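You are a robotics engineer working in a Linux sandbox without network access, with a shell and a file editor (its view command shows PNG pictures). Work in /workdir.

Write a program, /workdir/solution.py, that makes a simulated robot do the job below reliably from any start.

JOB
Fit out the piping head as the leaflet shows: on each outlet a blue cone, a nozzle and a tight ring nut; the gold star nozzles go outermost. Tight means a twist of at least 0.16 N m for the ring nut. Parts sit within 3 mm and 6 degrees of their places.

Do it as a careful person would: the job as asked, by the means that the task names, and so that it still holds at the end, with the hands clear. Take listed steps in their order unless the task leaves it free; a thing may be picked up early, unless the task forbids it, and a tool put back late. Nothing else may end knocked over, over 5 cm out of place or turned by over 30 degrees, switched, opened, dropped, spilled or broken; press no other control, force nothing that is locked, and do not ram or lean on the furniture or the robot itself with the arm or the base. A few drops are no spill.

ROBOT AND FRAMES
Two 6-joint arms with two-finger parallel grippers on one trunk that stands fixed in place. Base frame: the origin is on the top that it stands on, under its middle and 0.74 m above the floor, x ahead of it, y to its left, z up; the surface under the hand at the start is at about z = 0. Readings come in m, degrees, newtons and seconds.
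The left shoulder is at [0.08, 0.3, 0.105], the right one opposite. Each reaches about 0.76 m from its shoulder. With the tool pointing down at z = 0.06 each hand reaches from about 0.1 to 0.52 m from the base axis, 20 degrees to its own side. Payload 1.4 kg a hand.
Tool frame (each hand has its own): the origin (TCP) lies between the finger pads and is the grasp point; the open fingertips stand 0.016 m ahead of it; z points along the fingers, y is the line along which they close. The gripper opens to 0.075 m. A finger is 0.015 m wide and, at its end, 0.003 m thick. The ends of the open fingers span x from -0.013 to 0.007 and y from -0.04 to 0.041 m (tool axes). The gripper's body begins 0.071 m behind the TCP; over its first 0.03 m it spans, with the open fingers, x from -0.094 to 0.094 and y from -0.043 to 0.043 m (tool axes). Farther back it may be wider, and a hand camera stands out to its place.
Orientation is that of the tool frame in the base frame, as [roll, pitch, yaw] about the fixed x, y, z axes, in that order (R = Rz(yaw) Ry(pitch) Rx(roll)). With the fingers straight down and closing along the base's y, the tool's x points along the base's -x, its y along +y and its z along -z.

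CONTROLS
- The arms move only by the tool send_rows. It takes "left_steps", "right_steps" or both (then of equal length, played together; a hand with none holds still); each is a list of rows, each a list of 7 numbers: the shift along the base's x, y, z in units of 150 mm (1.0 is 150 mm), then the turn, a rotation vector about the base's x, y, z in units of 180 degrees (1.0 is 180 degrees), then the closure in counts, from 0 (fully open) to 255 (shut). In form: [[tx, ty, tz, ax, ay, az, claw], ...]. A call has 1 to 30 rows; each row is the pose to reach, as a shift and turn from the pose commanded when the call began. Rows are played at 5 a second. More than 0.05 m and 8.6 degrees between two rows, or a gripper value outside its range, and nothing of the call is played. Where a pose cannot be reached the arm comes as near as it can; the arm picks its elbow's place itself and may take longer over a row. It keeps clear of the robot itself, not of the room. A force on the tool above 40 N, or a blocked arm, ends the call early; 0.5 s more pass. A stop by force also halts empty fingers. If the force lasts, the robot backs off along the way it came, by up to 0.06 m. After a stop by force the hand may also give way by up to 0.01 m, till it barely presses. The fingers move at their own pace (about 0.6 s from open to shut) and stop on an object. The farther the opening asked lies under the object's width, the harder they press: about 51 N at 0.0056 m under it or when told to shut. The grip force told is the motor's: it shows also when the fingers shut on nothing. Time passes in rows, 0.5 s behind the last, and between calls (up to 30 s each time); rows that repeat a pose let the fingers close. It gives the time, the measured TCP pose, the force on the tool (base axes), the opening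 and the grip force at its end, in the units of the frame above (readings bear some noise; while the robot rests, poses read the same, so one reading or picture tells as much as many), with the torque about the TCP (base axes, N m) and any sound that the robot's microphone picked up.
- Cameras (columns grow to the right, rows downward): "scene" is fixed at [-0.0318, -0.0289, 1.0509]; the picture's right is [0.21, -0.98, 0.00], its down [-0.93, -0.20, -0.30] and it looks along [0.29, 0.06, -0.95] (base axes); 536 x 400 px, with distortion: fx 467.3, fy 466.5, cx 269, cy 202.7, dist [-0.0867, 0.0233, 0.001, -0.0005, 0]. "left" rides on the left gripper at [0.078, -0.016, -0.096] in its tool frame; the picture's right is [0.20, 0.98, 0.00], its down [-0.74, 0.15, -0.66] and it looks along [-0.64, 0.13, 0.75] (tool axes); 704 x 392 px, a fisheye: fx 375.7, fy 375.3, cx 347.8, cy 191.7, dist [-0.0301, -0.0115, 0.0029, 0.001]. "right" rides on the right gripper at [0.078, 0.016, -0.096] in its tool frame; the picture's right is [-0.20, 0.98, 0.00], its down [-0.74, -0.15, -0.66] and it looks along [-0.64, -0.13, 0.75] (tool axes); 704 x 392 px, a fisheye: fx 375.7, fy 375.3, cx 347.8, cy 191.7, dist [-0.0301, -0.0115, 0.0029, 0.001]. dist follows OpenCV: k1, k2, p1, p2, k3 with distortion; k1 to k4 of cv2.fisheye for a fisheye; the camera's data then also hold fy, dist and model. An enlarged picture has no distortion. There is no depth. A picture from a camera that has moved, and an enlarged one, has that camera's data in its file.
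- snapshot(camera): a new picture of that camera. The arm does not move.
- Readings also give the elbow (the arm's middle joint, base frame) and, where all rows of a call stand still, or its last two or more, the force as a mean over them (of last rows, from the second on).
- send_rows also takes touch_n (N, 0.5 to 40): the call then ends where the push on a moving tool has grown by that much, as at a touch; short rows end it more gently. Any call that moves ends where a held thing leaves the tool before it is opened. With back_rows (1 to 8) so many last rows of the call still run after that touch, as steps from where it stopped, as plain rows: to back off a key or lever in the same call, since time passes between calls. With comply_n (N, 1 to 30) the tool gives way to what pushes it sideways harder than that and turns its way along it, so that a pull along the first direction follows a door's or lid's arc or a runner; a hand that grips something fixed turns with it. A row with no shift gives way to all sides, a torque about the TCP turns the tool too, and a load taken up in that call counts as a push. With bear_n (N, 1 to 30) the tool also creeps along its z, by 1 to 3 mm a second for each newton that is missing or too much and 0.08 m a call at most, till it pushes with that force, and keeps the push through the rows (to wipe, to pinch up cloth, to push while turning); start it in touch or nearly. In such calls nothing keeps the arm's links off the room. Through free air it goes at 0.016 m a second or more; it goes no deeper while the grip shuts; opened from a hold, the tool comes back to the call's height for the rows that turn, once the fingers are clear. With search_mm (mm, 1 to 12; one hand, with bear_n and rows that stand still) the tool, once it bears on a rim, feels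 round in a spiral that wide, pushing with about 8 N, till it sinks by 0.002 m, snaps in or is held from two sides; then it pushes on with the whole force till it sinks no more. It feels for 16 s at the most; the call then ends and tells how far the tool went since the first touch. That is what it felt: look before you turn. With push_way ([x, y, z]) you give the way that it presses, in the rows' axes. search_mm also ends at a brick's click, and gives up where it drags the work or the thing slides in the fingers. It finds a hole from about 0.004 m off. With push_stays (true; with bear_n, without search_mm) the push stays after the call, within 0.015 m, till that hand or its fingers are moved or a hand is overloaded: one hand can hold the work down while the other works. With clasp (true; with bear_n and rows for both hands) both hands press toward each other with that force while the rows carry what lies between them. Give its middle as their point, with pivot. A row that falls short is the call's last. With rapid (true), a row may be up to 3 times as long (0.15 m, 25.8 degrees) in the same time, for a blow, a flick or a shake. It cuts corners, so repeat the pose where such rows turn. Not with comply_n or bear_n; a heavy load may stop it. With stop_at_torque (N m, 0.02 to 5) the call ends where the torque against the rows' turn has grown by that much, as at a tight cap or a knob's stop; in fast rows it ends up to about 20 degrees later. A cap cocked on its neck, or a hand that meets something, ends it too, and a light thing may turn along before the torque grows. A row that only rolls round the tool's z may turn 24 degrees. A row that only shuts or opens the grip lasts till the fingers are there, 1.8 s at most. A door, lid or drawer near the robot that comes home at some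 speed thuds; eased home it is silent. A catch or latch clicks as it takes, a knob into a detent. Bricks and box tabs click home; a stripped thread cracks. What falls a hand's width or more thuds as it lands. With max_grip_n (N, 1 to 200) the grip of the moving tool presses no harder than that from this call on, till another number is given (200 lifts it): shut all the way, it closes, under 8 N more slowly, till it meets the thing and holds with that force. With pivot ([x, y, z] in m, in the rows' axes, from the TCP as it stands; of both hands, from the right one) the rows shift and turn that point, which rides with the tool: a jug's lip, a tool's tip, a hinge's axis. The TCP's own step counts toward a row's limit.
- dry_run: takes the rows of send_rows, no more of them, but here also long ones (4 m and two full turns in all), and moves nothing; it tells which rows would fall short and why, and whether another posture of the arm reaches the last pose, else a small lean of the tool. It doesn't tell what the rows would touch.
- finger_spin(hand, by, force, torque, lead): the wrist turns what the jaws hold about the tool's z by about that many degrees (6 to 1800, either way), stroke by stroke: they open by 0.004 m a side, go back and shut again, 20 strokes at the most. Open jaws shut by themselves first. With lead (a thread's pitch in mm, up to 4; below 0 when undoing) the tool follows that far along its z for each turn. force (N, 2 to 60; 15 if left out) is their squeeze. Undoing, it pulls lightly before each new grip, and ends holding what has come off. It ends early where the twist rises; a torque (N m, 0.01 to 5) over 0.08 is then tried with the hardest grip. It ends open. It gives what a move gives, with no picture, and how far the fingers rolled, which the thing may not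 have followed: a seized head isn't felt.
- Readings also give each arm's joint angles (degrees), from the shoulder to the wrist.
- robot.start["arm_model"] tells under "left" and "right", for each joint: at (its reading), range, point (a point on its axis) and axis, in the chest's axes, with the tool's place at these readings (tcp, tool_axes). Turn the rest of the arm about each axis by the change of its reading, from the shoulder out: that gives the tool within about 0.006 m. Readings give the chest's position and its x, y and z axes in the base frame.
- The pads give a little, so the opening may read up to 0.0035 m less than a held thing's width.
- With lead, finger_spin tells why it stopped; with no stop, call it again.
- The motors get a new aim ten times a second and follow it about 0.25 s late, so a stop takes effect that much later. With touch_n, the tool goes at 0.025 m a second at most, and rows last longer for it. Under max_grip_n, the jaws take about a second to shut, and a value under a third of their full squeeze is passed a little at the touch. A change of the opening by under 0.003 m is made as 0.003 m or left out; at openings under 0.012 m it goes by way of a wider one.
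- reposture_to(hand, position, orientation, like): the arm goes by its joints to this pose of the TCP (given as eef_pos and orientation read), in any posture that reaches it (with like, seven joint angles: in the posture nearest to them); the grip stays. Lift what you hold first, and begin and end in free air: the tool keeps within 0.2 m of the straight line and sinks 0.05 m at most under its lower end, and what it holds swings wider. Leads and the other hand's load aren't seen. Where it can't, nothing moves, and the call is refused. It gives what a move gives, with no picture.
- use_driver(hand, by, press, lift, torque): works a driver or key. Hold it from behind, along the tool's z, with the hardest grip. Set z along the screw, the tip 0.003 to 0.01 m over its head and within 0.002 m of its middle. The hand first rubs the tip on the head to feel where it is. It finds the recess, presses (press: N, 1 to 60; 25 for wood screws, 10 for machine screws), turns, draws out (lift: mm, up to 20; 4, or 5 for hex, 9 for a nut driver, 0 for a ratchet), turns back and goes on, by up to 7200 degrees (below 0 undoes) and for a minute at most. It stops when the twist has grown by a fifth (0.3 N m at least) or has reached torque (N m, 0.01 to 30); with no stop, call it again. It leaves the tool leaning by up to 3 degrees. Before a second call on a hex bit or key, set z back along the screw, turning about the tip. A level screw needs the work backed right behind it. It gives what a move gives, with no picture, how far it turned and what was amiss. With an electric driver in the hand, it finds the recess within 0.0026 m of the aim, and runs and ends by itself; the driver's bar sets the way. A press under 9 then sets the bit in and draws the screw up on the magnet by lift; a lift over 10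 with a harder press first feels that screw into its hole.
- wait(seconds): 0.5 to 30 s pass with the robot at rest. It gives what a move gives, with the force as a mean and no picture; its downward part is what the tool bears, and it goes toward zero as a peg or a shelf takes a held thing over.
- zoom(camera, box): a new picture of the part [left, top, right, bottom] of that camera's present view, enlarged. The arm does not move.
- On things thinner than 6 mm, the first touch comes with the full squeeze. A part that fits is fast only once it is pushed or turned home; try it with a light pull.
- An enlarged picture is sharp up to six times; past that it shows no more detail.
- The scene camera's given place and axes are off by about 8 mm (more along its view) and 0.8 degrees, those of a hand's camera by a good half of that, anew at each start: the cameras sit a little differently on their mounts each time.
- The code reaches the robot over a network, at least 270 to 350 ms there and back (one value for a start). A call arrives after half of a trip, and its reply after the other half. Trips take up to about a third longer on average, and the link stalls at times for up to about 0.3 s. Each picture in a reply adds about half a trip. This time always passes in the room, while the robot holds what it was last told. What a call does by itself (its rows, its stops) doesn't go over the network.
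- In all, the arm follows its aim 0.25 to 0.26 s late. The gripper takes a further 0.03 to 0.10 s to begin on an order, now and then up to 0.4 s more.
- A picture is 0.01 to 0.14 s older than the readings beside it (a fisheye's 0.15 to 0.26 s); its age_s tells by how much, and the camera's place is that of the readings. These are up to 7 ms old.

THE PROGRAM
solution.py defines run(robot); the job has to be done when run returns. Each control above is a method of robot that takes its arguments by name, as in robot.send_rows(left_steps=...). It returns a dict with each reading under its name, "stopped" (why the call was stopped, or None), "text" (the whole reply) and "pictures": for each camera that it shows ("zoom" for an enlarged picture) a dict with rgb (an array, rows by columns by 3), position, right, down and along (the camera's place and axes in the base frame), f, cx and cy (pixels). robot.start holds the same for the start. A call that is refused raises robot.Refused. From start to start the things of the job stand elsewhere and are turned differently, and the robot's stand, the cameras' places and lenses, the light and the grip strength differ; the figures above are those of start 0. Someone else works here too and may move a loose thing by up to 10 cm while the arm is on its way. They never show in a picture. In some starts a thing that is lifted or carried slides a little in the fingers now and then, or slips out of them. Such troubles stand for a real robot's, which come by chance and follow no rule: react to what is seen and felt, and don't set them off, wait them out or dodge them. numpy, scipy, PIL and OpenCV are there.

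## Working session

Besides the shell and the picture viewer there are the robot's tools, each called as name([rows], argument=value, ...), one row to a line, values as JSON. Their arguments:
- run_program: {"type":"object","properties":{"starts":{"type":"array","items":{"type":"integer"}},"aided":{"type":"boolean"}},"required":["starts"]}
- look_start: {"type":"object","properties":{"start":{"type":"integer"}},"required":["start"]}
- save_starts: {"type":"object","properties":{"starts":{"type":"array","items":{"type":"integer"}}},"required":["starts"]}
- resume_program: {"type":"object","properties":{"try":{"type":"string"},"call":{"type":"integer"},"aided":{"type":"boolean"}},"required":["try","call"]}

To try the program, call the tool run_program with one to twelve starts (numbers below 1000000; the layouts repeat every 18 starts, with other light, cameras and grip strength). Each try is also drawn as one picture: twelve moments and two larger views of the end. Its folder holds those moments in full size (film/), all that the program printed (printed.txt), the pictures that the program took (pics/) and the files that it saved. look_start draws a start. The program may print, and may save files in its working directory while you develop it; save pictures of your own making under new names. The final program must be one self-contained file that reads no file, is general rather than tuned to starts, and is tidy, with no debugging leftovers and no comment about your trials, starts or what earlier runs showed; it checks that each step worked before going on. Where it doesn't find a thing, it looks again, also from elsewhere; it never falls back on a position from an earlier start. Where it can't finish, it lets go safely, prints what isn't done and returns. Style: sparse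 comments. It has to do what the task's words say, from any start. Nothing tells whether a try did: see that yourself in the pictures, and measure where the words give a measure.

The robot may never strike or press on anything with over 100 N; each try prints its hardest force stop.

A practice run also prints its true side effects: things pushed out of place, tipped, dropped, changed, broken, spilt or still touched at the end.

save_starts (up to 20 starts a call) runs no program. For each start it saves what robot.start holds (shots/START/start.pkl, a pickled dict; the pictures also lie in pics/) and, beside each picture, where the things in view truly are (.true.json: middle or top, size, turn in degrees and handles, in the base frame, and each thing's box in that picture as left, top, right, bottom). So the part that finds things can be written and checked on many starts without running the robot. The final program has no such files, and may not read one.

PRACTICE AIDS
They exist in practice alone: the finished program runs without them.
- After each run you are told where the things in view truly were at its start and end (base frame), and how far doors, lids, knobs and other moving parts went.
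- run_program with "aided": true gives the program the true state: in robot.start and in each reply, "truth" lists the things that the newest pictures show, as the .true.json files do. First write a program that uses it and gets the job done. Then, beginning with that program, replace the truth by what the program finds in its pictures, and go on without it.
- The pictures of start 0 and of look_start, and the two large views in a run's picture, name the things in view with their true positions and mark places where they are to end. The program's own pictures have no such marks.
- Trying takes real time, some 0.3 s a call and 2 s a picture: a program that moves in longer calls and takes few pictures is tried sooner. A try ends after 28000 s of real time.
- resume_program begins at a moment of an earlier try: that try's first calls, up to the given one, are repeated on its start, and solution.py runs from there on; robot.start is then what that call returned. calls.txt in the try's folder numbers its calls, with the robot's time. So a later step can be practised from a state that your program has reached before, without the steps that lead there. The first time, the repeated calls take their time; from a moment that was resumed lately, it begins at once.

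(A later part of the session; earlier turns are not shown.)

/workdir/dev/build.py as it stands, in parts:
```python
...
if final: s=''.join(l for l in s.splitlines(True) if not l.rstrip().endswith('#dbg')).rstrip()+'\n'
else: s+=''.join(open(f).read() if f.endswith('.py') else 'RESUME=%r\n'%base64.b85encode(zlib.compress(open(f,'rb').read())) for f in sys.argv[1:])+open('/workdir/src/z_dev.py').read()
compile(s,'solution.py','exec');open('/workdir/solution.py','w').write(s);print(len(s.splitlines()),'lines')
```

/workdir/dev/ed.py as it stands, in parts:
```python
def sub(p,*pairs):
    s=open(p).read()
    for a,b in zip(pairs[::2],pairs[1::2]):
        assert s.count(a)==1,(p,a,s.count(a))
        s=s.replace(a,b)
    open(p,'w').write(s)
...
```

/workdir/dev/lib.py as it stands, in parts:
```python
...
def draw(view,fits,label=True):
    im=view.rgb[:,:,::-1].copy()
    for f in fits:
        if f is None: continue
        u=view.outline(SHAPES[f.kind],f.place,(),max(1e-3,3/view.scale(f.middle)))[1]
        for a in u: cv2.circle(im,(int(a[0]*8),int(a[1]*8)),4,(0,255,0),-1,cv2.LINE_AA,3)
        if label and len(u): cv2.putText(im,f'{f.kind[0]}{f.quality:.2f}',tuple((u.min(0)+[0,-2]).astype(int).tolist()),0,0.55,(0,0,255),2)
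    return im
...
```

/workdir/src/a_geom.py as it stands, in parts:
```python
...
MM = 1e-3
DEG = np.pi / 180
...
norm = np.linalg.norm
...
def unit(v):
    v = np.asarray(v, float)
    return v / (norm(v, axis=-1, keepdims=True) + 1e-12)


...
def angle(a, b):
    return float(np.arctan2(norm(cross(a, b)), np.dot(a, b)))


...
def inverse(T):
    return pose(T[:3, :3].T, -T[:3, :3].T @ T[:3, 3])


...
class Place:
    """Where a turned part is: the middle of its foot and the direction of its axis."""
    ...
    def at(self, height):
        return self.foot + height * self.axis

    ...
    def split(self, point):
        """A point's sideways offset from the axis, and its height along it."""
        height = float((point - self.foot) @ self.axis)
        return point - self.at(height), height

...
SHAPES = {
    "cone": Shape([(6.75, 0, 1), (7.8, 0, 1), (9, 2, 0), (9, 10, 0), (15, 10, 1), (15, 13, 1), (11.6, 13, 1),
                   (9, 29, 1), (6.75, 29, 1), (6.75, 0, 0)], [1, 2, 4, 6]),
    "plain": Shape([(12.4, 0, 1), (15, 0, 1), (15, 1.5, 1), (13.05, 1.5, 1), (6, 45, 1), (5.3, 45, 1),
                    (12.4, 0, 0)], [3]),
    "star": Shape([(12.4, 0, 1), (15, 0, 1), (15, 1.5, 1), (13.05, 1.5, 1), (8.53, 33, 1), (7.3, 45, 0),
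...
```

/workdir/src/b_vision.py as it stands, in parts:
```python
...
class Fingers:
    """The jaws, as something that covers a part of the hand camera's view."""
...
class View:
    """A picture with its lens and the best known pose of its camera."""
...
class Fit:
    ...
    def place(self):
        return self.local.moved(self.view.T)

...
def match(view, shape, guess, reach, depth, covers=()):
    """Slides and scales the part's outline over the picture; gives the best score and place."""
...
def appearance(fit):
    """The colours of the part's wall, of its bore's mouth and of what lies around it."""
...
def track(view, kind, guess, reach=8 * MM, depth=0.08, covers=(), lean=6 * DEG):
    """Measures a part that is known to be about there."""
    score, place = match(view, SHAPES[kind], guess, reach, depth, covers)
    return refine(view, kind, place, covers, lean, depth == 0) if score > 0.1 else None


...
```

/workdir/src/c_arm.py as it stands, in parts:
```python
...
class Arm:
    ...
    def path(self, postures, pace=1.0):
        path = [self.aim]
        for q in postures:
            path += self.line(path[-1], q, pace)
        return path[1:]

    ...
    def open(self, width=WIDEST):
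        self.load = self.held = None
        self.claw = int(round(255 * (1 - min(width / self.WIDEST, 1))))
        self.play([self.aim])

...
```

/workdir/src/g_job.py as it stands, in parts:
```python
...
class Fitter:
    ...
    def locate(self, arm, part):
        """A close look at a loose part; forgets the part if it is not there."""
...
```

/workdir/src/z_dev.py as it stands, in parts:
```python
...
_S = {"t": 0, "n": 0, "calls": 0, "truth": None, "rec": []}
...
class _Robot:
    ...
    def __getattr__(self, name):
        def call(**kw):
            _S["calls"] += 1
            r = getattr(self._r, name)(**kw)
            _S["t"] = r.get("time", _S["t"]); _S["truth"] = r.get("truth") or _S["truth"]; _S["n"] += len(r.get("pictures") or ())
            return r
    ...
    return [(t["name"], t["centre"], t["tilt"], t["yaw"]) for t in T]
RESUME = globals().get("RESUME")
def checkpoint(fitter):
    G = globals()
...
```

```bash
cd /workdir && cat src/g_job.py
```

```text
# ---------------------------------------------------------------- the job

CARRY_GRIP, TURN_GRIP, TWIST_GRIP = 15, 18, 35
# The wrist's friction reads as up to about 0.2 N m, so this much leaves well over 0.16 N m on the nut.
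TIGHT_READING = 0.5


def sound(fit, quality=0.4):
    return fit is not None and fit.quality > quality and fit.share > 0.45


class Fitter:
    def __init__(self, robot):
        self.arms = [Arm(robot, side) for side in ("left", "right")]
        self.world = World(self.arms)
        self.scout, self.planner = Scout(self.world), Planner(self.world)
        self.lost = dict.fromkeys(SEAT, 0)

    def locate(self, arm, part):
        """A close look at a loose part; forgets the part if it is not there."""
        view = arm.close_up(part.middle, 42 * MM)
        fit = track(view, part.kind, part.place, 14 * MM, lean=10 * DEG)
        if not sound(fit, 0.5):
            fits = [fit, search(view, part.kind, part.middle, [UP, *fallen_axes(part.kind)], 14 * MM)]
            fit = max(filter(sound, fits), key=lambda f: f.quality, default=None)
        show(view, [fit], "locate")  #dbg
        if fit is None or not looks_right(fit):
            self.world.remove(part)
            self.world.misses.append((part.kind, part.middle))
            raise Setback(f"a {part.kind} is not where it was seen")
        dbg("  see", part.kind, fit.quality, fit.share, fit.middle / MM, (fit.middle - part.middle) / MM, fit.place.axis / DEG)  #dbg
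        return self.world.observe(part, fit)

    def check_grip(self, arm, view=None):
        """Measures how the part lies in the fingers; gives its place."""
        kind = arm.load.kind
        guess = arm.held.moved(arm.tool())
        middle = guess.at(SHAPES[kind].middle)
        view = view or arm.close_up(middle, 36 * MM)
        fit = track(view, kind, guess, lean=10 * DEG)
        if not sound(fit, 0.5):
            axes = [turn(arm.tool()[:3, 1] * lean) @ guess.axis for lean in np.arange(-48, 49, 12) * DEG]
            fit = max((f for f in (fit, search(view, kind, middle, axes)) if sound(f, 0.3)),
                      key=lambda f: f.quality, default=None)
        show(view, [fit], "grip")  #dbg
        if fit is None:
            raise Setback(f"the {kind} is not to be seen in the {arm.side} hand")
        was = arm.held  #dbg
        arm.held = fit.place.moved(view.fingers.to_tool)
        dbg("  grip", fit.quality, fit.share, "change", (arm.held.foot - was.foot) / MM, angle(was.axis, arm.held.axis) / DEG, "w", arm.opening / MM)  #dbg
        return fit.place

    def locate_outlet(self, view, outlet, covers=()):
        """The fits of an outlet and of the topmost thing on it, or None if they are not to be seen."""
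        kind, guess = (outlet.stack() or [("outlet", outlet.place)])[-1]
        top = track(view, kind, guess, 12 * MM, 0.04, covers, 3 * DEG)
        if not sound(top) or (outlet.filled and not looks_right(top)):
            show(view, [top], "nooutlet", covers)  #dbg
            return None
        base = top
        if outlet.filled:
            base = outlet_under(top)
            covers = [*covers, *((SHAPES[k], base.place.raised(SEAT[k])) for k, _ in outlet.stack())]
            seen = track(view, "outlet", Place(base.place.foot, self.world.head[:3, 2]), 3 * MM, 0, covers, 0.2 * DEG)
            if seen: dbg("  under", seen.quality, seen.share, (seen.middle - base.middle) / MM)  #dbg
            if seen and seen.quality > 0.4 and norm(seen.middle - base.middle) < 2.5 * MM:
                base = seen
        show(view, [top, base], "outlet", covers)  #dbg
        dbg("  outlet", kind, top.quality, top.share, base.place.foot / MM, (base.middle - outlet.middle) / MM, top.place.axis / DEG)  #dbg
        return base, top

    def hover(self, arm, T):
        goal = arm.joints_for(T)
        if arm.slack(goal) < -6 * DEG:
            raise Setback(f"the {arm.side} arm cannot reach there")
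        self.scout.go(arm, np.clip(goal, arm.limits[0] + 2 * DEG, arm.limits[1] - 2 * DEG))
        arm.settle()

    def withdraw(self, arm, height, way=UP):
        T = arm.tool()
        while height > 5 * MM and arm.slack(arm.joints_for(lifted(T, height, way))) < -DEG:
            height -= 5 * MM
        arm.glide(lifted(T, height, way), within=3 * MM, tries=1)

    def pick(self, arm, part, T, held):
        planned = held.moved(T)
        self.hover(arm, lifted(T, LIFT))
        arm.open(JAWS[part.kind])
        self.world.take_in(fit for fit in detect(arm.snapshot(), STOCK) if plausible(fit) and fit.quality > 0.5)
        for height, within in ((18 * MM, 2 * MM), (0, 1.2 * MM)):
            place = self.locate(arm, part)
            if norm(place.foot - planned.foot) > 15 * MM or angle(place.axis, planned.axis) > 12 * DEG:
                raise Setback(f"a {part.kind} lies otherwise than it seemed")
            T = aligned(T, held, place)
            arm.glide(lifted(T, height), within=within, tries=4)
        arm.shut(CARRY_GRIP)
        if arm.empty:
            self.planner.failed.append((arm, T))
            raise Setback(f"the {arm.side} hand missed the {part.kind}")
        self.world.remove(part)
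        arm.load, arm.held = part, place.moved(inverse(arm.tool()))
        self.withdraw(arm, LIFT)
        self.check_grip(arm)

    def set_down(self, arm, T, held):
        """Lets the part go on the board, where it would be with this pose and grip."""
        part, place = arm.load, held.moved(T)
        self.hover(arm, lifted(aligned(T, arm.held, place), LIFT))
        self.check_grip(arm)
        T = aligned(T, arm.held, place)
        arm.glide(lifted(T, 4 * MM), within=1.5 * MM, tries=3)
        arm.press(-7 * MM * UP)
        part.place = self.check_grip(arm)
        arm.open(JAWS[part.kind])
        self.world.things.append(part)
        self.withdraw(arm, LIFT)
        self.locate(arm, part)

    def aim_at(self, arm, outlet):
        """Brings the held part beside and over an outlet and looks; gives the line along which it has to go."""
        kind = arm.load.kind
        rest, _, clear = np.array(STOPS[kind]) * MM
        for _ in range(3):
            poses, costs = self.planner.mounts(arm, outlet, kind, [arm.held])
            if np.isinf(costs.min()):
                raise Setback(f"the {kind} cannot go on as it is held")
            T, axis = poses[costs.argmin(), 0], self.world.head[:3, 2]
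            self.hover(arm, shifted(T, (clear - rest) * axis + 16 * MM * unit(cross(T[:3, 1], axis))))
            view = arm.close_up([outlet.middle, arm.held.moved(arm.tool()).at(SHAPES[kind].middle)], 32 * MM)
            found = self.locate_outlet(view, outlet, [(SHAPES[kind], self.check_grip(arm, view))])
            if found and norm(found[0].middle - outlet.middle) < 12 * MM:
                top = Sighting(found[1])
                base = self.world.observe(outlet, found[0])
                foot = top.place.at(-SEAT["cone"]) if top.kind == "cone" else base.foot
                return Place(foot, base.axis + self.world.head[:3, 2])
            self.scout.seek_head()
        raise Setback("an outlet is not to be seen")

    def mount(self, arm, outlet):
        part = arm.load
        rest, mouth, clear = np.array(STOPS[part.kind]) * MM

        def over(height):
            return aligned(arm.tool(), arm.held, line.raised(height))

        for _ in range(3):
            line = self.aim_at(arm, outlet)
            arm.glide(over(clear), within=2.5 * MM, tries=2)
            arm.glide(over(mouth), within=2 * MM, tries=2)
            self.check_grip(arm)
            arm.servo(over(mouth))
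            arm.glide(over(rest + MM), step=7 * MM, within=1.5 * MM, tries=1)
            arm.press(-5 * MM * line.axis)
            side, height = line.split(arm.held.moved(arm.tool()).foot)
            dbg("  pressed", side / MM, (height - rest) / MM)  #dbg
            if height - rest < 2.2 * MM and norm(side) < 4 * MM:
                break
            self.planner.failed.append((arm, arm.tool()))
            self.withdraw(arm, clear - height, line.axis)
        else:
            raise Setback(f"the {part.kind} did not go on")
        arm.load = None
        outlet.filled += 1
        if part.kind == "nut":
            self.screw(arm, outlet, arm.held)
            return
        arm.open(JAWS[part.kind])
        self.withdraw(arm, LIFT, line.axis)
        found = self.locate_outlet(arm.close_up(line.at(15 * MM), 42 * MM), outlet)
        if found: dbg("  seated", (found[1].place.foot - line.at(rest)) / MM, angle(found[1].place.axis, line.axis) / DEG)  #dbg
        if not found or norm(found[1].place.foot - line.at(rest)) > 5 * MM or found[1].place.axis @ line.axis < 0.995:
            outlet.filled -= 1
            part.place = line.raised(rest)
            self.world.things.append(part)
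            self.locate(arm, part)
            raise Setback(f"the {part.kind} does not sit right")

    def arc(self, arm, outlet, held, place, step, pitch=0.0):
        """The postures that turn the hand clockwise round the nut, as far as there is room."""
        angles = step * np.arange(1, 29)
        axis = place.frame([0, 1.0, 0])
        screwing = pose(about(2, -angles), -np.outer(angles * pitch / (2 * np.pi), UP))
        q = arm.joints_for(axis @ screwing @ inverse(axis) @ aligned(arm.tool(), held, place))
        q = q[:np.argmin(np.r_[arm.slack(q) > min(6 * DEG, arm.slack(arm.q)), False])]
        if len(q):
            q = q[:np.argmin(np.r_[self.world.clearance(arm, q, JAWS["nut"], [outlet]) > 0, False])]
        return q

    def stroke(self, arm, outlet, held):
        """Turns the gripped nut as far as the wrist goes; tells whether it met a stop."""
        before, place = arm.q, held.moved(arm.tool())
        bearing = 2 * MM if outlet.turned < np.pi else 0
        path = self.arc(arm, outlet, held, place.raised(-bearing), 8 * DEG, THREAD_PITCH)
        arm.sweep(path, stop_at_torque=0.25)
        outlet.turned += (arm.q - before) @ [-1, 0, 0, 0, 0, 1]
        dbg("  stroke", len(path), outlet.turned / DEG, arm.state["stopped"], arm.state[arm.side + "_torque"])  #dbg
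        return bool(arm.state["stopped"])

    def twist(self, arm, outlet, held):
        """Leans on the nut a little more at a time; tells whether it stands the tightening torque."""
        place, before = held.moved(arm.tool()), arm.q
        for q in self.arc(arm, outlet, held, place, 1.5 * DEG)[2:10]:
            arm.play([q] * 3)
            torque = np.dot(arm.state[arm.side + "_torque"], place.axis)
            dbg("  twist", torque, (arm.aim - arm.q)[5] / DEG, (arm.q - before)[5] / DEG)  #dbg
            if torque > TIGHT_READING and (arm.aim - arm.q)[5] > 3 * DEG:
                return True
        return False

    def locate_nut(self, arm, outlet, guess):
        """The nut's place, and how far it still is from its seat."""
        view = arm.close_up(guess.at(24 * MM), 42 * MM)
        nozzle, overlap = outlet.wanted[1], SEAT[outlet.wanted[1]] - SEAT["nut"]
        nut = track(view, "nut", guess, 10 * MM, 0.04, [(SHAPES[nozzle], guess.raised(overlap))], 2 * DEG)
        if not sound(nut, 0.3):
            show(view, [nut], "nonut")  #dbg
            raise Setback("a nut is not to be seen on its outlet")
        place = Place(nut.place.foot, nut.place.axis + self.world.head[:3, 2])
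        tip = track(view, nozzle, place.raised(overlap - 3 * MM), 6 * MM, 0, [(SHAPES["nut"], nut.place)], 0.05 * DEG)
        gap = np.nan
        if tip:
            sight = unit(tip.middle - view.eye)
            rise = np.linalg.lstsq(np.c_[place.axis, sight], tip.place.foot - place.foot, rcond=None)[0][0]
            gap = overlap - rise
        show(view, [nut, tip], "nut", [(SHAPES["nut"], nut.place)])  #dbg
        dbg("  nut", nut.quality, nut.share, nut.place.foot / MM, (nut.place.foot - guess.foot) / MM, nut.place.axis / DEG, "gap", gap / MM, tip and tip.quality)  #dbg
        return place, gap

    def screw(self, arm, outlet, first_grip=None):
        """Runs a nut down its thread and tightens it. The fingers are round it already."""
        held = grip("nut", NUT_LEAN).raised(-MM)
        stopped = first_grip is None or self.stroke(arm, outlet, first_grip)
        place = (first_grip or held).moved(arm.tool())
        for _ in range(24):
            arm.open(JAWS["nut"])
            if stopped:
                arm.settle(1.0)
            arm.sweep(self.arc(arm, outlet, held, place, -12 * DEG))
            place, gap = self.locate_nut(arm, outlet, place)
            arm.servo(aligned(arm.tool(), held, place), 1.2 * MM, 3)
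            due = stopped or outlet.turned > 2 * np.pi * THREAD_LENGTH / THREAD_PITCH
            arm.shut(TWIST_GRIP if due else TURN_GRIP)
            if abs(arm.opening - 42 * MM) > 4 * MM:
                raise Setback("the fingers did not get hold of the nut")
            if due and self.twist(arm, outlet, held):
                outlet.tight = True
                break
            stopped = self.stroke(arm, outlet, held)
            place = Place(held.moved(arm.tool()).foot, place.axis)
        arm.open(JAWS["nut"])
        self.leave_nut(arm, outlet, held, place)
        if not outlet.tight:
            raise Setback("a nut did not come tight")

    def leave_nut(self, arm, outlet, held, place):
        """Turns the open hand to where it can rise over the nozzle, and does so."""
        rise = STOPS["nut"][2] * MM
        path = np.vstack([arm.q, self.arc(arm, outlet, held, place, 12 * DEG)])
        room = np.minimum(arm.slack(arm.joints_for(lifted(arm.tool(path), rise, place.axis))), 3 * DEG)
        arm.sweep(path[1:room.argmax() + 1])
        self.withdraw(arm, rise, place.axis)

    def return_to_nut(self, outlet):
        held = grip("nut", NUT_LEAN)
        options = [(arm, *self.planner.mounts(arm, outlet, "nut", [held])) for arm in self.arms]
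        arm, poses, costs = min(options, key=lambda option: option[2].min())
        T, axis = poses[costs.argmin(), 0], self.world.head[:3, 2]
        self.planner.failed.append((arm, T))
        self.hover(arm, lifted(T, 52 * MM, axis))
        arm.open(JAWS["nut"])
        place, _ = self.locate_nut(arm, outlet, outlet.place.raised(SEAT["nut"] + THREAD_LENGTH / 2))
        arm.glide(aligned(T, held, place), within=1.5 * MM, tries=3)
        self.screw(arm, outlet)

    def advance(self, stage):
        """Does the next step of a stage; tells whether there was any."""
        checkpoint(self)  #dbg
        for outlet in self.world.outlets:
            if outlet.filled == 3 and not outlet.tight:
                self.return_to_nut(outlet)
                return True
        outlets = [outlet for outlet in self.world.outlets if outlet.filled == stage]
        for kind in SEAT:
            needed = sum(outlet.next == kind for outlet in outlets) - self.lost[kind]
            if len(self.world.loose(kind)) < needed and not self.scout.seek(kind, needed):
                self.lost[kind] += needed - len(self.world.loose(kind))
        if not any(self.world.loose(outlet.next) for outlet in outlets):
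            return False
        part, outlet = self.planner.next_pair(outlets)
        dbg("STEP", part.kind, part.middle / MM, angle(part.place.axis, UP) / DEG, "to", self.world.outlets.index(outlet))  #dbg
        arm, T, held, release = self.planner.grasp(part, outlet)
        self.pick(arm, part, T, held)
        if release is None:
            self.mount(arm, outlet)
        else:
            self.set_down(arm, release, held)
        return True

    def free_hands(self):
        """Backs both hands away from the work, and puts down what they hold."""
        for arm in self.arms:
            try:
                arm.play([arm.aim] * 3)
            except Setback:
                pass
            if arm.load and arm.empty:
                self.world.misses.append((arm.load.kind, arm.tool()[:3, 3]))
                arm.load = None
            try:
                if arm.claw == 255 and not arm.load:
                    arm.open(arm.opening + 15 * MM)
                if self.world.clearance(arm, arm.q, arm.opening, loaded=True) < 15 * MM:
                    self.withdraw(arm, 55 * MM)
                if arm.load:
                    frames = self.planner.resting_frames(arm.load.kind, [])
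                    poses, costs = self.planner.costs(arm, arm.load.kind, frames, [arm.held], [])
                    self.set_down(arm, poses.reshape(-1, 4, 4)[(costs[..., 0] - 5 * frames[..., 2, 2]).argmin()], arm.held)
            except Setback as trouble:
                report(trouble)

    def work(self):
        if not self.world.outlets:  #dbg
            self.scout.survey()  #dbg
        for stage in range(3):
            for _ in range(30):
                try:
                    if any(arm.load for arm in self.arms):
                        self.free_hands()
                    elif not self.advance(stage):
                        break
                except Setback as trouble:
                    report(trouble)
                    self.free_hands()

    def finish(self):
        for arm in self.arms:
            try:
                self.scout.park(arm)
            except Setback as trouble:
                report(trouble)
        left = [f"outlet {i + 1} lacks: {', '.join(outlet.wanted[outlet.filled:] or ['tightening'])}"
                for i, outlet in enumerate(self.world.outlets) if not outlet.tight]
        if not self.world.outlets:
            left = ["nothing was fitted"]
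        print("Not done: " + "; ".join(left) if left else "All four outlets are fitted and their nuts are tight.")


def report(trouble):
    dbg("SETBACK", trouble)  #dbg
    print(f"Setback: {trouble}")


def run(robot):
    fitter = Fitter(robot) if RESUME is None else restore(robot)
    try:
        fitter.work()
    except Setback as trouble:
        report(trouble)
    fitter.finish()
```

```bash
cd /workdir && python3 - <<'E'
exec(open('dev/ed.py').read())
sub('src/z_dev.py', '''            _S["calls"] += 1
''', '''            _S["calls"] += 1
            if _S["t"] - _S.setdefault("t0", self.start.get("time", 0)) > CAP: raise RuntimeError("dev time cap")
''', '''RESUME = globals().get("RESUME")''', '''RESUME = globals().get("RESUME")
CAP = globals().get("CAP", 2600)''')
E
cat dev/ed.py dev/build.py dev/plan.py dev/lib.py; grep -nE "SETBACK|STEP|real" runs/011_start6/log.txt | cut -c1-150
```

```text
def sub(p,*pairs):
    s=open(p).read()
    for a,b in zip(pairs[::2],pairs[1::2]):
        assert s.count(a)==1,(p,a,s.count(a))
        s=s.replace(a,b)
    open(p,'w').write(s)
def cut(p,a,b,new):
    s=open(p).read();i=s.index(a);j=s.index(b,i) if b else len(s)
    open(p,'w').write(s[:i]+new+s[j:])
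A,B,C,D,E,F,G=('/workdir/src/%s.py'%n for n in 'a_geom b_vision c_arm d_world e_look f_plan g_job'.split())
import sys,glob,base64,zlib
final='final' in sys.argv
s=''.join(open(f).read() for f in sorted(glob.glob('/workdir/src/[a-y]_*.py')))
if final: s=''.join(l for l in s.splitlines(True) if not l.rstrip().endswith('#dbg')).rstrip()+'\n'
else: s+=''.join(open(f).read() if f.endswith('.py') else 'RESUME=%r\n'%base64.b85encode(zlib.compress(open(f,'rb').read())) for f in sys.argv[1:])+open('/workdir/src/z_dev.py').read()
compile(s,'solution.py','exec');open('/workdir/solution.py','w').write(s);print(len(s.splitlines()),'lines')
# offline planner check on the true layouts
exec(open('dev/lib.py').read())
LOG=[]
def dbg(*a): LOG.append(a)
def build(s):
    class Rb:
        start=pickle.load(open(f'shots/{s}/start.pkl','rb'))
        def dry_run(**k): return {'text':''}
    F=Fitter(Rb); W=F.world; rng=np.random.default_rng(s)
    for t in truth(s):
        c=np.array(t['centre']); yaw=t['yaw']*DEG; tilt=t['tilt']*DEG
        if t['name'] in NAMES:
            k=NAMES[t['name']]; ax=about(2,rng.uniform(0,6.3))@about(1,tilt)@UP; W.things.append(Thing(k,Place(c-SHAPES[k].middle*ax,ax)))
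        elif t['name']=='nozzle board': W.board=pose(about(2,yaw+np.pi/2),np.r_[c[:2],0])
        elif t['name']=='piping head':
            R=about(2,yaw)@about(0,tilt); W.head=pose(R,c+R[:,2]*.024)
            W.outlets=[Outlet(n) for n in NOZZLES]
            for i,o in enumerate(W.outlets): o.place=Place(carry(W.head,np.array([(i-1.5)*.07,0,0])),R[:,2])
    return F
if __name__=='__main__':
  for s in map(int,sys.argv[1:]):
    F=build(s);W=F.world;out=[];t0=time.time()
    for stage in range(3):
        for _ in range(14):
            O=[o for o in W.outlets if o.filled==stage]
            if not any(W.loose(o.next) for o in O): break
            part,o=F.planner.next_pair(O)
            try: arm,T,held,rel=F.planner.grasp(part,o)
            except Setback as e: out.append(f'FAIL {part.kind}{np.round(part.middle,3)}');W.things.remove(part);o.filled+=1;continue
            p=[l for l in LOG if l[0]=='plan'][-1]
            if rel is None: W.things.remove(part);o.filled+=1;out.append(f'{part.kind[0]}{arm.side[0].upper()}{p[3]:.0f}({p[5]:.1f}+{p[7]:.1f})')
            else:
                pl=held.moved(rel);tl=round(angle(pl.axis,UP)/DEG);rest=RELEASES[part.kind][tl];ax=about(2,np.arctan2(pl.axis[1],pl.axis[0]))@about(1,rest*DEG)@UP;sh=SHAPES[part.kind]
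                part.place=Place(np.r_[pl.at(sh.middle)[:2],BOARD_TOP+sh.rest_height(rest*DEG)]-sh.middle*ax,ax);out.append(f'[{part.kind[0]}{arm.side[0].upper()}{p[3]:.0f}({p[5]:.1f}+{p[9]:.1f})>{tl}]')
    print(s,' '.join(out),f'{time.time()-t0:.0f}s',flush=True)
import sys,pickle,json,glob,time,os
for f in sorted(glob.glob('/workdir/src/[a-y]_*.py')): exec(compile(open(f).read(),f,'exec'))
np.set_printoptions(precision=2,suppress=True,linewidth=200)
def truth(s):
    seen={}
    for c in ('scene','left','right'):
        for t in json.load(open(f'/workdir/shots/{s%18}/pics/000_{c}.true.json'))['things']: seen[(t['name'],tuple(t['centre']))]=t
    return list(seen.values())
NAMES={'blue cone':'cone','plain nozzle':'plain','star nozzle':'star','ring nut':'nut'}
def campose(p):
    U,_,V=np.linalg.svd(np.array([p['right'],p['down'],p['along']]).T);return pose(U@V,p['position'])
def rdpose(r,side): return pose(Rotation.from_euler('xyz',r[side+'_orientation'],degrees=True).as_matrix(),r[side+'_eef_pos'])
def draw(view,fits,label=True):
    im=view.rgb[:,:,::-1].copy()
    for f in fits:
        if f is None: continue
        u=view.outline(SHAPES[f.kind],f.place,(),max(1e-3,3/view.scale(f.middle)))[1]
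        for a in u: cv2.circle(im,(int(a[0]*8),int(a[1]*8)),4,(0,255,0),-1,cv2.LINE_AA,3)
        if label and len(u): cv2.putText(im,f'{f.kind[0]}{f.quality:.2f}',tuple((u.min(0)+[0,-2]).astype(int).tolist()),0,0.55,(0,0,255),2)
    return im
def tile(ims,n,out,sc=1):
    ims=[cv2.resize(i,None,fx=sc,fy=sc,interpolation=cv2.INTER_AREA) for i in ims]
    H=max(i.shape[0] for i in ims);W=max(i.shape[1] for i in ims);c=np.zeros(((len(ims)+n-1)//n*H,n*W,3),np.uint8)
    for k,i in enumerate(ims): c[k//n*H:k//n*H+i.shape[0],k%n*W:k%n*W+i.shape[1]]=i
    cv2.imwrite(out,c)
40:[44 68s] STEP cone [ 285.1 -153.9   26.9] 0.0 to 3
70:[78 125s] STEP cone [300.9 -95.4  26.9] 0.0 to 2
100:[113 173s] STEP cone [279.7 291.8  26.7] 0.0 to 1
131:[145 226s] STEP cone [150.  208.6  16.2] 107.53 to 0
156:[176 277s] STEP cone [253.7 332.3  29.1] 53.98 to 0
186:[210 331s] STEP star [333.6 150.3  33.8] 0.0 to 0
219:[253 388s] STEP star [338.2  24.6  34.4] 0.0 to 3
252:[290 445s] STEP plain [489.5  55.9  32.5] 4.51 to 1
285:[330 506s] STEP plain [485.4  -2.   33.3] 4.28 to 2
318:[370 566s] STEP nut [397.9  81.8  20.9] 0.0 to 1
339:[401 622s] SETBACK the right arm has no free way
352:[418 656s] STEP nut [238.  336.1  21.2] 0.0 to 0
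405:[500 815s] STEP nut [421.1 -98.6  20.9] 0.0 to 2
511:[719 1108s] SETBACK a nut did not come tight
513:[721 1110s] SETBACK the right arm has no free way
515:[723 1114s] SETBACK the right arm has no free way
553:[787 1231s] STEP nut [ 412.3 -313.7   20.7] 0.0 to 3
608:[882 1408s] STEP nut [346.8 347.3  20.9] 0.0 to 1
668:[979 1593s] real 2620.29 cpu 56.12 pics 160
```

View /workdir/runs/011_start17/d_0392_locate.jpg

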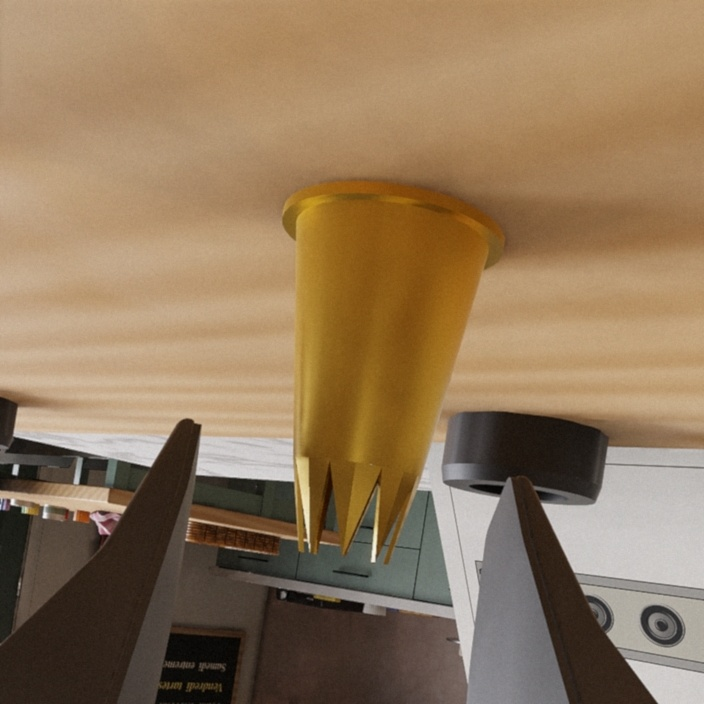

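```bash
cd /workdir && ls runs/011_start17 | head -5; ls runs/011_start17/pics | head -4; cat > dev/replay.py <<'E'
# load(run, dname) -> (view, fits) from a d_*.pkl and its picture
exec(open('/workdir/dev/lib.py').read())
def dbg(*a): print(*a)
def load(path):
    run=os.path.dirname(path)
    T,to_tool,opening,side,q,n,fits=pickle.load(open(path,'rb'))
    pics=sorted(glob.glob(run+'/pics/*.png'),key=lambda f:(int(os.path.basename(f).split('_')[0]),f))
    pics=[p for p in pics if not os.path.basename(p).startswith('000_')]
    f=pics[n-1]; j=json.load(open(f[:-4]+'.json')); j['rgb']=cv2.imread(f)[:,:,::-1]
    return View(j,T,Fingers(inverse(to_tool),opening)),[x and (x[0],Place(x[1],x[2])) for x in fits],f
E
cat > /tmp/t.py <<'E'
exec(open('/workdir/dev/replay.py').read())
fs=sorted(glob.glob('runs/011_start17/d_03[89]*locate.pkl'));print(fs)
v0,f0,p=load(fs[-2]);print(p,f0[0][1].foot)
v,f,p=load(fs[-1]);print(p,f)
g=f0[0][1]
print(match(v,SHAPES['star'],g,14*MM,.08))
fit=track(v,'star',g,14*MM,lean=10*DEG);print(fit.quality,fit.share,fit.place.foot,fit.place.axis,appearance(fit))
cv2.imwrite('/tmp/a.png',draw(v,[fit]))
E
python3 /tmp/t.py; grep -n "^\[3[89]" runs/011_start17/log.txt | cut -c1-220 | tail -12
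```

```text
calls.txt
ck_0044.pkl
ck_0081.pkl
ck_0122.pkl
ck_0186.pkl
000_left.json
000_left.png
000_right.json
000_right.png
['runs/011_start17/d_0389_locate.pkl', 'runs/011_start17/d_0392_locate.pkl']
runs/011_start17/pics/435_zoom.png [ 0.33 -0.07  0.01]
runs/011_start17/pics/438_zoom.png [None]
(0.6870860457420349, <__main__.Place object at 0x7f50e9c4f390>)
0.3018272381670228 1.0 [ 0.33 -0.07  0.01] [-0.06  0.07  1.  ] (array([147.5, 101.5,  29. ]), array([80., 87., 80.]), array([171.5, 137. , 100.5]))
427:[384 516s]   route 3 1.4 [ 9.7 14.4]
428:[388 545s]   new holder [ 277.  -321.9   12.6] [ 0.  -0.1  1. ] 0.59
429:[389 545s]   see star 0.65 1.0 [330.8 -72.3  37. ] [1.6 1.2 2.5] [ 0.3  0.5 57.3]
430:[390 548s]   servo [5.9 2.1] [-1.   1.7 -1. ] [-0.1 -0.3  0.6 -0.3 -0.3  0. ] [0.4 2.5 1.1 1.7 1.1 0.9 0.5 1.5 1.1 1.4 1.2 0.8]
431:[391 549s]   servo [5.7 1.1] [ 0.9 -0.3 -0.6] [-0.1  0.3 -0.4  0.3 -0.5 -0.2] [0.4 2.5 1.1 1.5 1.1 0.9 0.5 1.4 1.1 1.4 1.2 0.8]
432:[392 549s] SETBACK a star is not where it was seen
433:[394 552s] STEP star [451.7 183.5 -12.4] 98.52 to 3
434:[394 552s] SETBACK no way to grasp a star was found
435:[396 561s] STEP star [451.7 183.5 -12.4] 98.52 to 3
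436:[396 561s] SETBACK no way to grasp a star was found
437:[398 569s] STEP star [451.7 183.5 -12.4] 98.52 to 3
438:[398 569s] SETBACK no way to grasp a star was found
```

View /tmp/a.png

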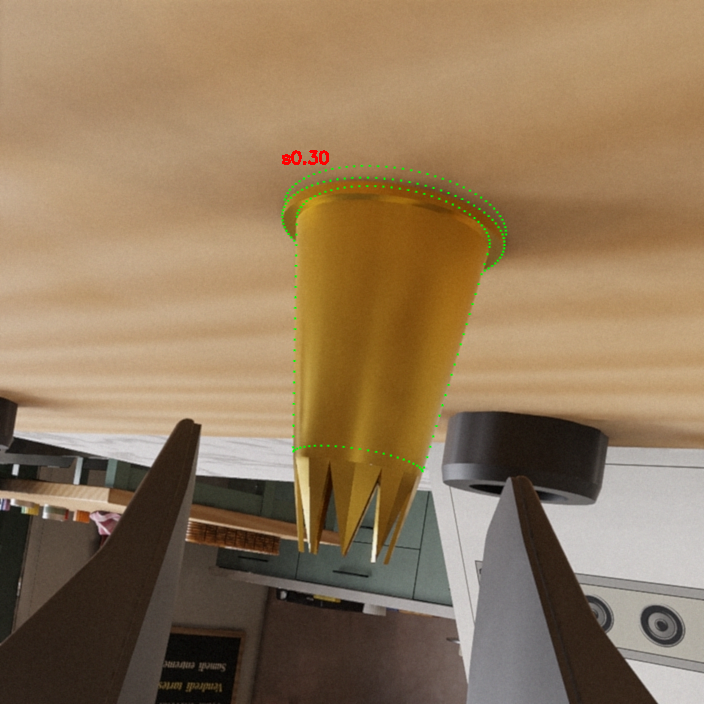

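```bash
cd /workdir && cat > dev/evalfit.py <<'E'
exec(open('/workdir/dev/replay.py').read())
rng=np.random.default_rng(0)
fs=[f for r in sys.argv[1:] for f in sorted(glob.glob(f'runs/{r}/d_*_locate.pkl')+glob.glob(f'runs/{r}/d_*_grip.pkl'))]
BEST=pickle.load(open('/tmp/best.pkl','rb')) if os.path.exists('/tmp/best.pkl') else {}
stat={};t0=time.process_time();n=0
for f in fs:
    v,fits,p=load(f)
    if not fits[0]: continue
    kind,pl=fits[0];sh=SHAPES[kind];res=[]
    for k in range(4):
        ax=unit(pl.axis+rng.normal(0,2.5*DEG,3));g=Place(pl.at(sh.middle)+rng.normal(0,2*MM,3)-sh.middle*ax,ax)
        res.append(track(v,kind,g,10*MM,lean=10*DEG));n+=1
    res=[r for r in res if r]
    b=max(res,key=lambda r:r.quality)
    if f not in BEST or BEST[f][0]<b.quality: BEST[f]=(b.quality,b.middle,b.place.axis)
    q,m,a=BEST[f]
    for r in res: stat.setdefault((kind,f.split('_')[-1][:-4]),[]).append((r.quality,norm(r.middle-m)/MM,angle(r.place.axis,a)/DEG,f))
pickle.dump(BEST,open('/tmp/best.pkl','wb'))
print('cpu per fit',(time.process_time()-t0)/n)
for k,s in sorted(stat.items()):
    a=np.array([x[:3] for x in s]);print(k,len(a),'q',np.percentile(a[:,0],[0,5,50]),'d',np.percentile(a[:,1],[50,90,97,100]),'ang',np.percentile(a[:,2],[50,90,97,100]),s[a[:,1].argmax()][3][5:])
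E
python3 dev/evalfit.py 011_start4 011_start6 011_start9 011_start17
```

```text
cpu per fit 0.03679072050630251
('cone', 'grip') 236 q [0.72 0.76 0.82] d [0.   0.   0.01 0.01] ang [0.   0.01 0.01 0.02] 011_start4/d_0222_grip.pkl
('cone', 'locate') 164 q [0.22 0.73 0.81] d [0.   0.   0.01 9.9 ] ang [0.   0.   0.01 6.73] 011_start4/d_0197_locate.pkl
('nut', 'grip') 148 q [0.16 0.39 0.54] d [ 0.    0.01  4.99 11.91] ang [0.   0.01 2.22 5.96] 011_start6/d_0819_grip.pkl
('nut', 'locate') 100 q [0.52 0.54 0.58] d [0.   0.01 0.02 0.03] ang [0.   0.02 0.02 0.03] 011_start4/d_0428_locate.pkl
('plain', 'grip') 96 q [0.16 0.28 0.79] d [ 0.    1.39 12.91 14.41] ang [0.   1.09 4.61 9.18] 011_start17/d_0326_grip.pkl
('plain', 'locate') 64 q [0.3  0.69 0.8 ] d [0.   0.01 0.7  7.7 ] ang [0.   0.   0.12 4.52] 011_start4/d_0352_locate.pkl
('star', 'grip') 84 q [0.3  0.42 0.68] d [ 0.04  3.02  6.96 14.25] ang [0.06 3.66 6.06 8.  ] 011_start9/d_0344_grip.pkl
('star', 'locate') 60 q [0.19 0.43 0.67] d [ 0.01  0.16  9.21 15.54] ang [0.01 0.57 8.24 9.97] 011_start17/d_0389_locate.pkl
```

```bash
cd /workdir && sed -n '318,352p' runs/011_start6/log.txt | cut -c1-170; echo ...; sed -n '405,553p' runs/011_start6/log.txt | grep -v servo | cut -c1-150
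```

```text
[370 566s] STEP nut [397.9  81.8  20.9] 0.0 to 1
[370 566s] plan left lean 12.0 pick 0.97 mount 0.26 detour inf [-31.9  29.2  73.9  67.7  -1.7  -0.8]
[370 566s]   route 1 5.64 [50.  27.6]
[371 566s]   route 3 4.06 [11.5 50. ]
[372 574s]   route 1 5.64 [50.  27.6]
[377 583s]   see nut 0.58 1.0 [397.6  81.4  20.9] [-0.3 -0.4  0. ] [ 1.2 -0.1 57.3]
[379 586s]   servo [9.1 4. ] [ 0.8 -0.7  0.2] [-0.3  0.  -0.1 -0.2 -0.6 -0.2] [0.8 1.2 1.1 1.4 1.4 0.9 0.8 1.3 1.2 1.4 1.5 0.8]
[380 587s]   servo [9.1 0.9] [-0.2  0.5  0.7] [-0.2 -0.5  0.6 -0.5 -0.7 -0.5] [0.8 1.2 1.1 1.5 1.4 0.9 0.8 1.3 1.2 1.4 1.5 0.8]
[381 587s]   see nut 0.52 1.0 [398.2  81.   20.7] [ 0.2 -0.5 -0.2] [ 1.1  0.1 57.3]
[382 589s]   servo [6.6 2.7] [ 2.2 -1.5  0. ] [-0.2  0.8 -1.3  0.7 -0.5 -0.2] [0.8 1.2 1.1 1.3 1.4 0.9 0.8 1.3 1.2 1.4 1.5 0.9]
[386 593s]   servo [7.  2.6 2.2 2.1] [-0.9  0.8 -1.7] [-0.2  0.   0.3 -0.1 -0.4 -0. ] [0.8 1.3 1.6 1.3 1.4 0.9 0.8 1.3 1.  1.4 1.8 0.9]
[388 597s]   servo [9.8] [ 3.6 -1.4  1.4] [ 0.1  0.8 -1.5  0.7 -0.1  0.1] [0.8 1.3 1.4 1.3 1.4 0.9 0.8 1.3 1.  1.5 1.8 0.9]
[389 598s]   servo [9.7] [-4.4  3.  -7.2] [-0.1  0.3  1.2 -0.2 -0.2  0.1] [0.8 1.6 1.4 1.3 1.4 0.9 0.8 1.3 1.  1.2 1.8 0.9]
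[390 600s]   servo [15.6] [ 2.  -1.1  1.4] [-0.1  0.8 -1.6  1.1 -0.2  0.1] [0.8 1.6 1.1 1.3 1.4 1.1 0.8 1.3 1.  1.2 1.8 0.9]
[391 600s]   grip 0.53 0.91 change [-0.3 -0.  -0.2] 0.13 w 42.2
[391 600s]   route 3 2.0 [40.4  5.3]
[394 608s]   grip 0.56 0.91 change [-0.  -0.   0.1] 0.05 w 42.2
[394 608s]   route 3 7.25 [ 3.3 50. ]
[395 613s]   route 1 25.99 [50.  48.7]
[398 620s]   route 1 2.0 [40.8 23.7]
[401 622s]   route 3 -8.01 [22.4 41.5]
[401 622s] SETBACK the right arm has no free way
[402 625s]   route 1 3.28 [22.4 50. ]
[403 630s]   route 1 18.51 [50.  40.5]
[406 640s]   grip 0.52 0.91 change [ 0.  0. -0.] 0.05 w 42.2
[407 642s]   servo [8.7 0.8] [-0.3  0.6 -0.3] [ 0.1  0.3 -0.1  0.1 -0.2 -0.3] [0.8 1.6 1.1 1.3 1.3 1.  0.8 1.1 1.  1.2 1.8 0.9]
[408 643s]   servo [8.5 1.5] [ 1.1 -0.7  0.9] [-0.3 -0.  -0.2  0.  -0.2 -0.4] [0.7 1.6 1.1 1.3 1.3 1.  0.8 1.1 1.1 1.2 1.8 1.1]
[409 644s]   servo [9.4 0.6] [-0.6 -0.  -0. ] [-0.2 -0.2  0.2 -0.1 -0.2 -0.1] [0.7 1.6 1.1 1.3 1.3 1.  0.8 1.2 1.  1.2 1.8 1. ]
[412 648s]   grip 0.52 0.91 change [ 0.1 -0.  -0.1] 0.04 w 42.2
[414 651s]   servo [9.9] [ 3.5 -1.1  2.9] [-0.1 -0.8 -0.3 -0.2  0.   0.1] [0.7 1.3 0.9 1.3 1.3 1.  0.8 1.2 1.  1.3 1.8 1. ]
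[415 653s]   servo [8.9] [ 0.7 -0.  -0.1] [ 0.1  0.3 -0.2  0.   0.  -0.2] [0.7 1.3 0.9 1.3 1.3 0.9 0.7 1.2 1.  1.3 1.8 1. ]
[416 654s]   servo [10.] [ 1.3 -0.5  1.5] [-0.  -0.2 -0.3  0.1  0.   0. ] [0.7 1.2 0.8 1.3 1.3 0.9 0.7 1.2 1.  1.3 1.8 1. ]
[417 654s]   see nut 0.65 1.0 [237.7 336.2  22.3] [-4.1  5.1 -8.1] [ 1.3 -0.5 57.3]
[417 654s]   moved nut [-4.1  5.1 -8.1]
[418 656s] STEP nut [238.  336.1  21.2] 0.0 to 0
...
[500 815s] STEP nut [421.1 -98.6  20.9] 0.0 to 2
[500 815s] plan right lean 12.0 pick 0.97 mount 0.27 detour inf [31.5 31.3 70.  64.6  0.7 -4.2]
[500 815s]   route 1 7.6 [50.  31.8]
[501 815s]   route 1 6.59 [ 3.6 50. ]
[502 821s]   route 1 7.6 [50.  31.8]
[507 830s]   see nut 0.61 1.0 [419.1 -98.8  20.8] [-2.  -0.3 -0.1] [ 0.9  0.1 57.3]
[510 834s]   see nut 0.61 1.0 [420.5 -99.2  20.7] [ 0.2 -0.7 -0.3] [ 0.6 -0.2 57.3]
[518 844s]   grip 0.54 0.98 change [ 0.9 -0.  -0.7] 0.16 w 42.8
[518 844s]   route 3 2.0 [44.1  5.2]
[521 852s]   grip 0.57 0.98 change [ 0.1 -0.  -0. ] 0.02 w 42.8
[521 852s]   under 0.46 0.38 [2.1 4.  2.5]
[521 852s]   outlet plain 0.81 0.9 [181.  -22.7  62.2] [-1.5  2.1 -0.7] [-7.2 -0.2 56.8]
[528 860s]   grip 0.43 0.98 change [-0.  0. -0.] 0.01 w 42.8
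[537 872s]   pressed [ 0.8 -2.   0.1] 0.65
[538 876s]   stroke 16 129.22 None [0.01, -0.12, 0.02]
[541 878s]   nut 0.59 0.72 [180.9 -26.   59.4] [-1.2  2.8  0.3] [-6.7 -0.8 56.9] gap 6.66 0.64
[546 886s]   stroke 3 152.7 None [0.28, -0.24, 0.11]
[549 889s]   nut 0.58 0.67 [181.3 -26.   59.4] [2.  0.9 1.3] [-6.9 -0.8 56.9] gap 6.58 0.58
[554 896s]   stroke 3 176.1 None [0.13, -0.16, 0.09]
[557 899s]   nut 0.58 0.66 [182.2 -26.1  58.9] [2.9 0.4 0.6] [-7.1 -0.8 56.8] gap 6.4 0.55
[562 906s]   stroke 2 191.18 None [0.22, -0.2, 0.1]
[565 908s]   nut 0.59 0.71 [181.6 -25.7  59.2] [0.5 1.9 1.1] [-6.9 -0.9 56.9] gap 6.36 0.55
[568 914s]   stroke 3 215.33 None [-0.03, -0.03, 0.07]
[571 916s]   nut 0.57 0.69 [181.  -25.6  58.6] [1.3 1.3 0.2] [-6.9 -0.9 56.9] gap 6.18 0.57
[575 923s]   stroke 3 239.0 None [0.03, -0.06, 0.08]
[578 926s]   nut 0.57 0.68 [182.2 -26.4  59. ] [2.2 0.5 1.6] [-7.  -1.  56.9] gap 5.96 0.66
[582 932s]   stroke 2 254.29 None [0.14, -0.14, 0.1]
[585 935s]   nut 0.58 0.69 [181.1 -25.6  58.8] [1.1 1.6 0.2] [-6.8 -0.9 56.9] gap 5.97 0.56
[588 940s]   stroke 3 277.8 None [0.07, -0.03, 0.07]
[591 942s]   nut 0.59 0.67 [181.3 -25.9  57.9] [2.5 0.3 1.2] [-7.  -0.9 56.9] gap 5.74 0.61
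[596 950s]   stroke 3 301.43 None [0.19, -0.21, 0.1]
[599 953s]   nut 0.59 0.67 [181.2 -25.3  58.6] [2.2 1.1 1.2] [-6.9 -1.  56.9] gap 5.62 0.61
[604 960s]   stroke 2 317.15 None [0.09, -0.12, 0.1]
[607 962s]   nut 0.58 0.67 [181.4 -25.5  58.5] [2.2 0.9 0.9] [-6.9 -0.9 56.9] gap 5.54 0.6
[611 969s]   stroke 3 341.4 None [0.13, -0.14, 0.1]
[614 972s]   nut 0.61 0.71 [180.8 -26.1  58.2] [ 1.2  0.9 -0.7] [-6.9 -0.8 56.9] gap 5.36 0.65
[618 978s]   stroke 3 364.76 None [0.26, -0.19, 0.09]
[621 981s]   nut 0.57 0.66 [181.5 -26.2  58. ] [2.6 0.3 0.3] [-7.  -0.7 56.9] gap 5.19 0.57
[625 988s]   stroke 2 380.64 None [0.21, -0.26, 0.09]
[628 990s]   nut 0.56 0.67 [181.8 -25.7  58.1] [2.7 1.4 0.2] [-6.9 -0.9 56.9] gap 5.12 0.62
[633 998s]   stroke 3 404.73 None [0.2, -0.16, 0.12]
[636 1000s]   nut 0.55 0.68 [181.2 -25.7  58. ] [1.8 1.5 1.3] [-6.9 -0.9 56.9] gap 4.99 0.58
[640 1007s]   stroke 2 420.05 None [0.18, -0.17, 0.11]
[643 1009s]   nut 0.58 0.7 [181.4 -25.4  57.7] [ 1.   1.5 -0.2] [-7.  -0.9 56.9] gap 4.85 0.57
[647 1016s]   stroke 3 444.35 None [0.02, -0.01, 0.09]
[650 1019s]   nut 0.59 0.66 [181.2 -26.   57.9] [2.5 0.5 0.7] [-7.  -0.8 56.9] gap 4.77 0.62
[654 1025s]   stroke 3 467.84 None [0.12, -0.14, 0.11]
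[657 1028s]   nut 0.58 0.65 [182.1 -26.4  57.4] [ 2.8 -0.1 -0.4] [-6.9 -0.6 56.9] gap 4.53 0.58
[661 1034s]   stroke 3 491.3 None [0.28, -0.25, 0.13]
[664 1036s]   nut 0.55 0.7 [181.6 -26.   57.5] [1.1 1.9 0.1] [-7.  -0.9 56.9] gap 4.39 0.59
[669 1044s]   stroke 2 506.5 None [0.09, -0.08, 0.1]
[672 1046s]   nut 0.6 0.66 [181.2 -26.2  57.5] [ 2.3  0.6 -0.2] [-7.  -0.9 56.9] gap 4.4 0.56
[677 1054s]   stroke 3 530.08 None [0.1, -0.14, 0.09]
[680 1057s]   nut 0.56 0.67 [181.2 -25.5  57.3] [ 2.1  1.3 -0. ] [-6.9 -0.8 56.9] gap 4.17 0.58
[685 1064s]   stroke 2 545.23 None [0.26, -0.22, 0.09]
[688 1067s]   nut 0.59 0.67 [181.3 -25.5  57.2] [ 1.9  1.3 -0.5] [-6.8 -0.9 56.9] gap 4.13 0.63
[692 1073s]   stroke 3 568.72 None [0.25, -0.21, 0.14]
[695 1076s]   nut 0.55 0.69 [181.  -25.4  56.8] [ 1.3  1.8 -0.1] [-6.9 -0.9 56.9] gap 3.93 0.57
[700 1084s]   stroke 3 592.8 None [0.16, -0.17, 0.11]
[703 1086s]   nut 0.58 0.68 [181.  -25.6  56.9] [1.9 1.6 0.5] [-7.  -1.  56.9] gap 3.75 0.59
[707 1092s]   stroke 2 608.1 None [0.26, -0.28, 0.11]
[710 1095s]   nut 0.57 0.67 [181.5 -26.   56.6] [ 1.8  0.5 -0.4] [-6.8 -0.9 56.9] gap 3.73 0.6
[714 1101s]   stroke 3 631.57 None [0.09, -0.08, 0.11]
[719 1108s] SETBACK a nut did not come tight
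[721 1110s]   route 3 -14.26 [24.6 21.2]
[721 1110s] SETBACK the right arm has no free way
[723 1114s]   route 3 -8.31 [24.9 21. ]
[723 1114s] SETBACK the right arm has no free way
[725 1117s]   route 3 6.33 [24.8 50. ]
[726 1123s]   route 3 2.0 [50.  21.1]
[730 1132s]   nut 0.6 0.75 [183.2 -25.6  58.7] [ 0.5 -0.9  1.8] [-6.7  0.8 56.9] gap 4.32 0.57
[738 1144s]   nut 0.52 0.74 [184.1 -25.   58. ] [1.3 0.  1.7] [-6.8  1.1 56.9] gap 3.74 0.6
[740 1148s]   twist 0.06 1.43 3.1
[741 1149s]   twist 0.1 1.34 4.7
[742 1151s]   twist 0.07 1.55 6.0
[743 1152s]   twist 0.12 1.22 7.83
[744 1153s]   twist 0.06 1.41 9.13
[745 1155s]   twist 0.11 1.49 10.55
[746 1156s]   twist 0.07 1.41 12.12
[747 1158s]   twist 0.06 1.45 13.57
[748 1162s]   stroke 18 772.03 None [0.5, -0.08, 0.18]
[751 1166s]   nut 0.57 0.65 [184.6 -24.5  57.1] [ 3.5  0.3 -0.2] [-6.9  0.8 56.9] gap 2.79 0.51
[756 1178s]   stroke 19 920.64 None [0.12, 0.0, 0.14]
[759 1182s]   nut 0.56 0.65 [184.5 -24.9  56.5] [ 3.3  0.  -1.4] [-6.8  0.8 56.9] gap 1.81 0.46
[764 1193s]   stroke 18 1062.38 None [0.17, 0.05, 0.15]
[767 1198s]   nut 0.51 0.65 [184.9 -24.8  55.7] [ 5.   0.3 -0.9] [-6.9  0.9 56.9] gap 0.66 0.39
[771 1208s]   !! stopped in row 15 (left hand): the torque grew by the amount asked; the commanded pose is now the measured one ['stopped in row 15 (l
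[771 1208s]   stroke 19 1172.04 stopped in row 15 (left hand): the torque grew by the amount asked; the commanded pose is now the measured one [0.08, 
[775 1215s]   nut 0.5 0.66 [184.5 -24.9  55. ] [ 5.1  1.5 -2.1] [-6.9  0.8 56.9] gap 0.15 0.41
[780 1222s]   twist 0.34 3.26 1.22
[781 1224s]   twist 0.36 3.48 2.48
[782 1225s]   twist 0.53 4.11 3.34
[787 1231s] STEP nut [ 412.3 -313.7   20.7] 0.0 to 3
```

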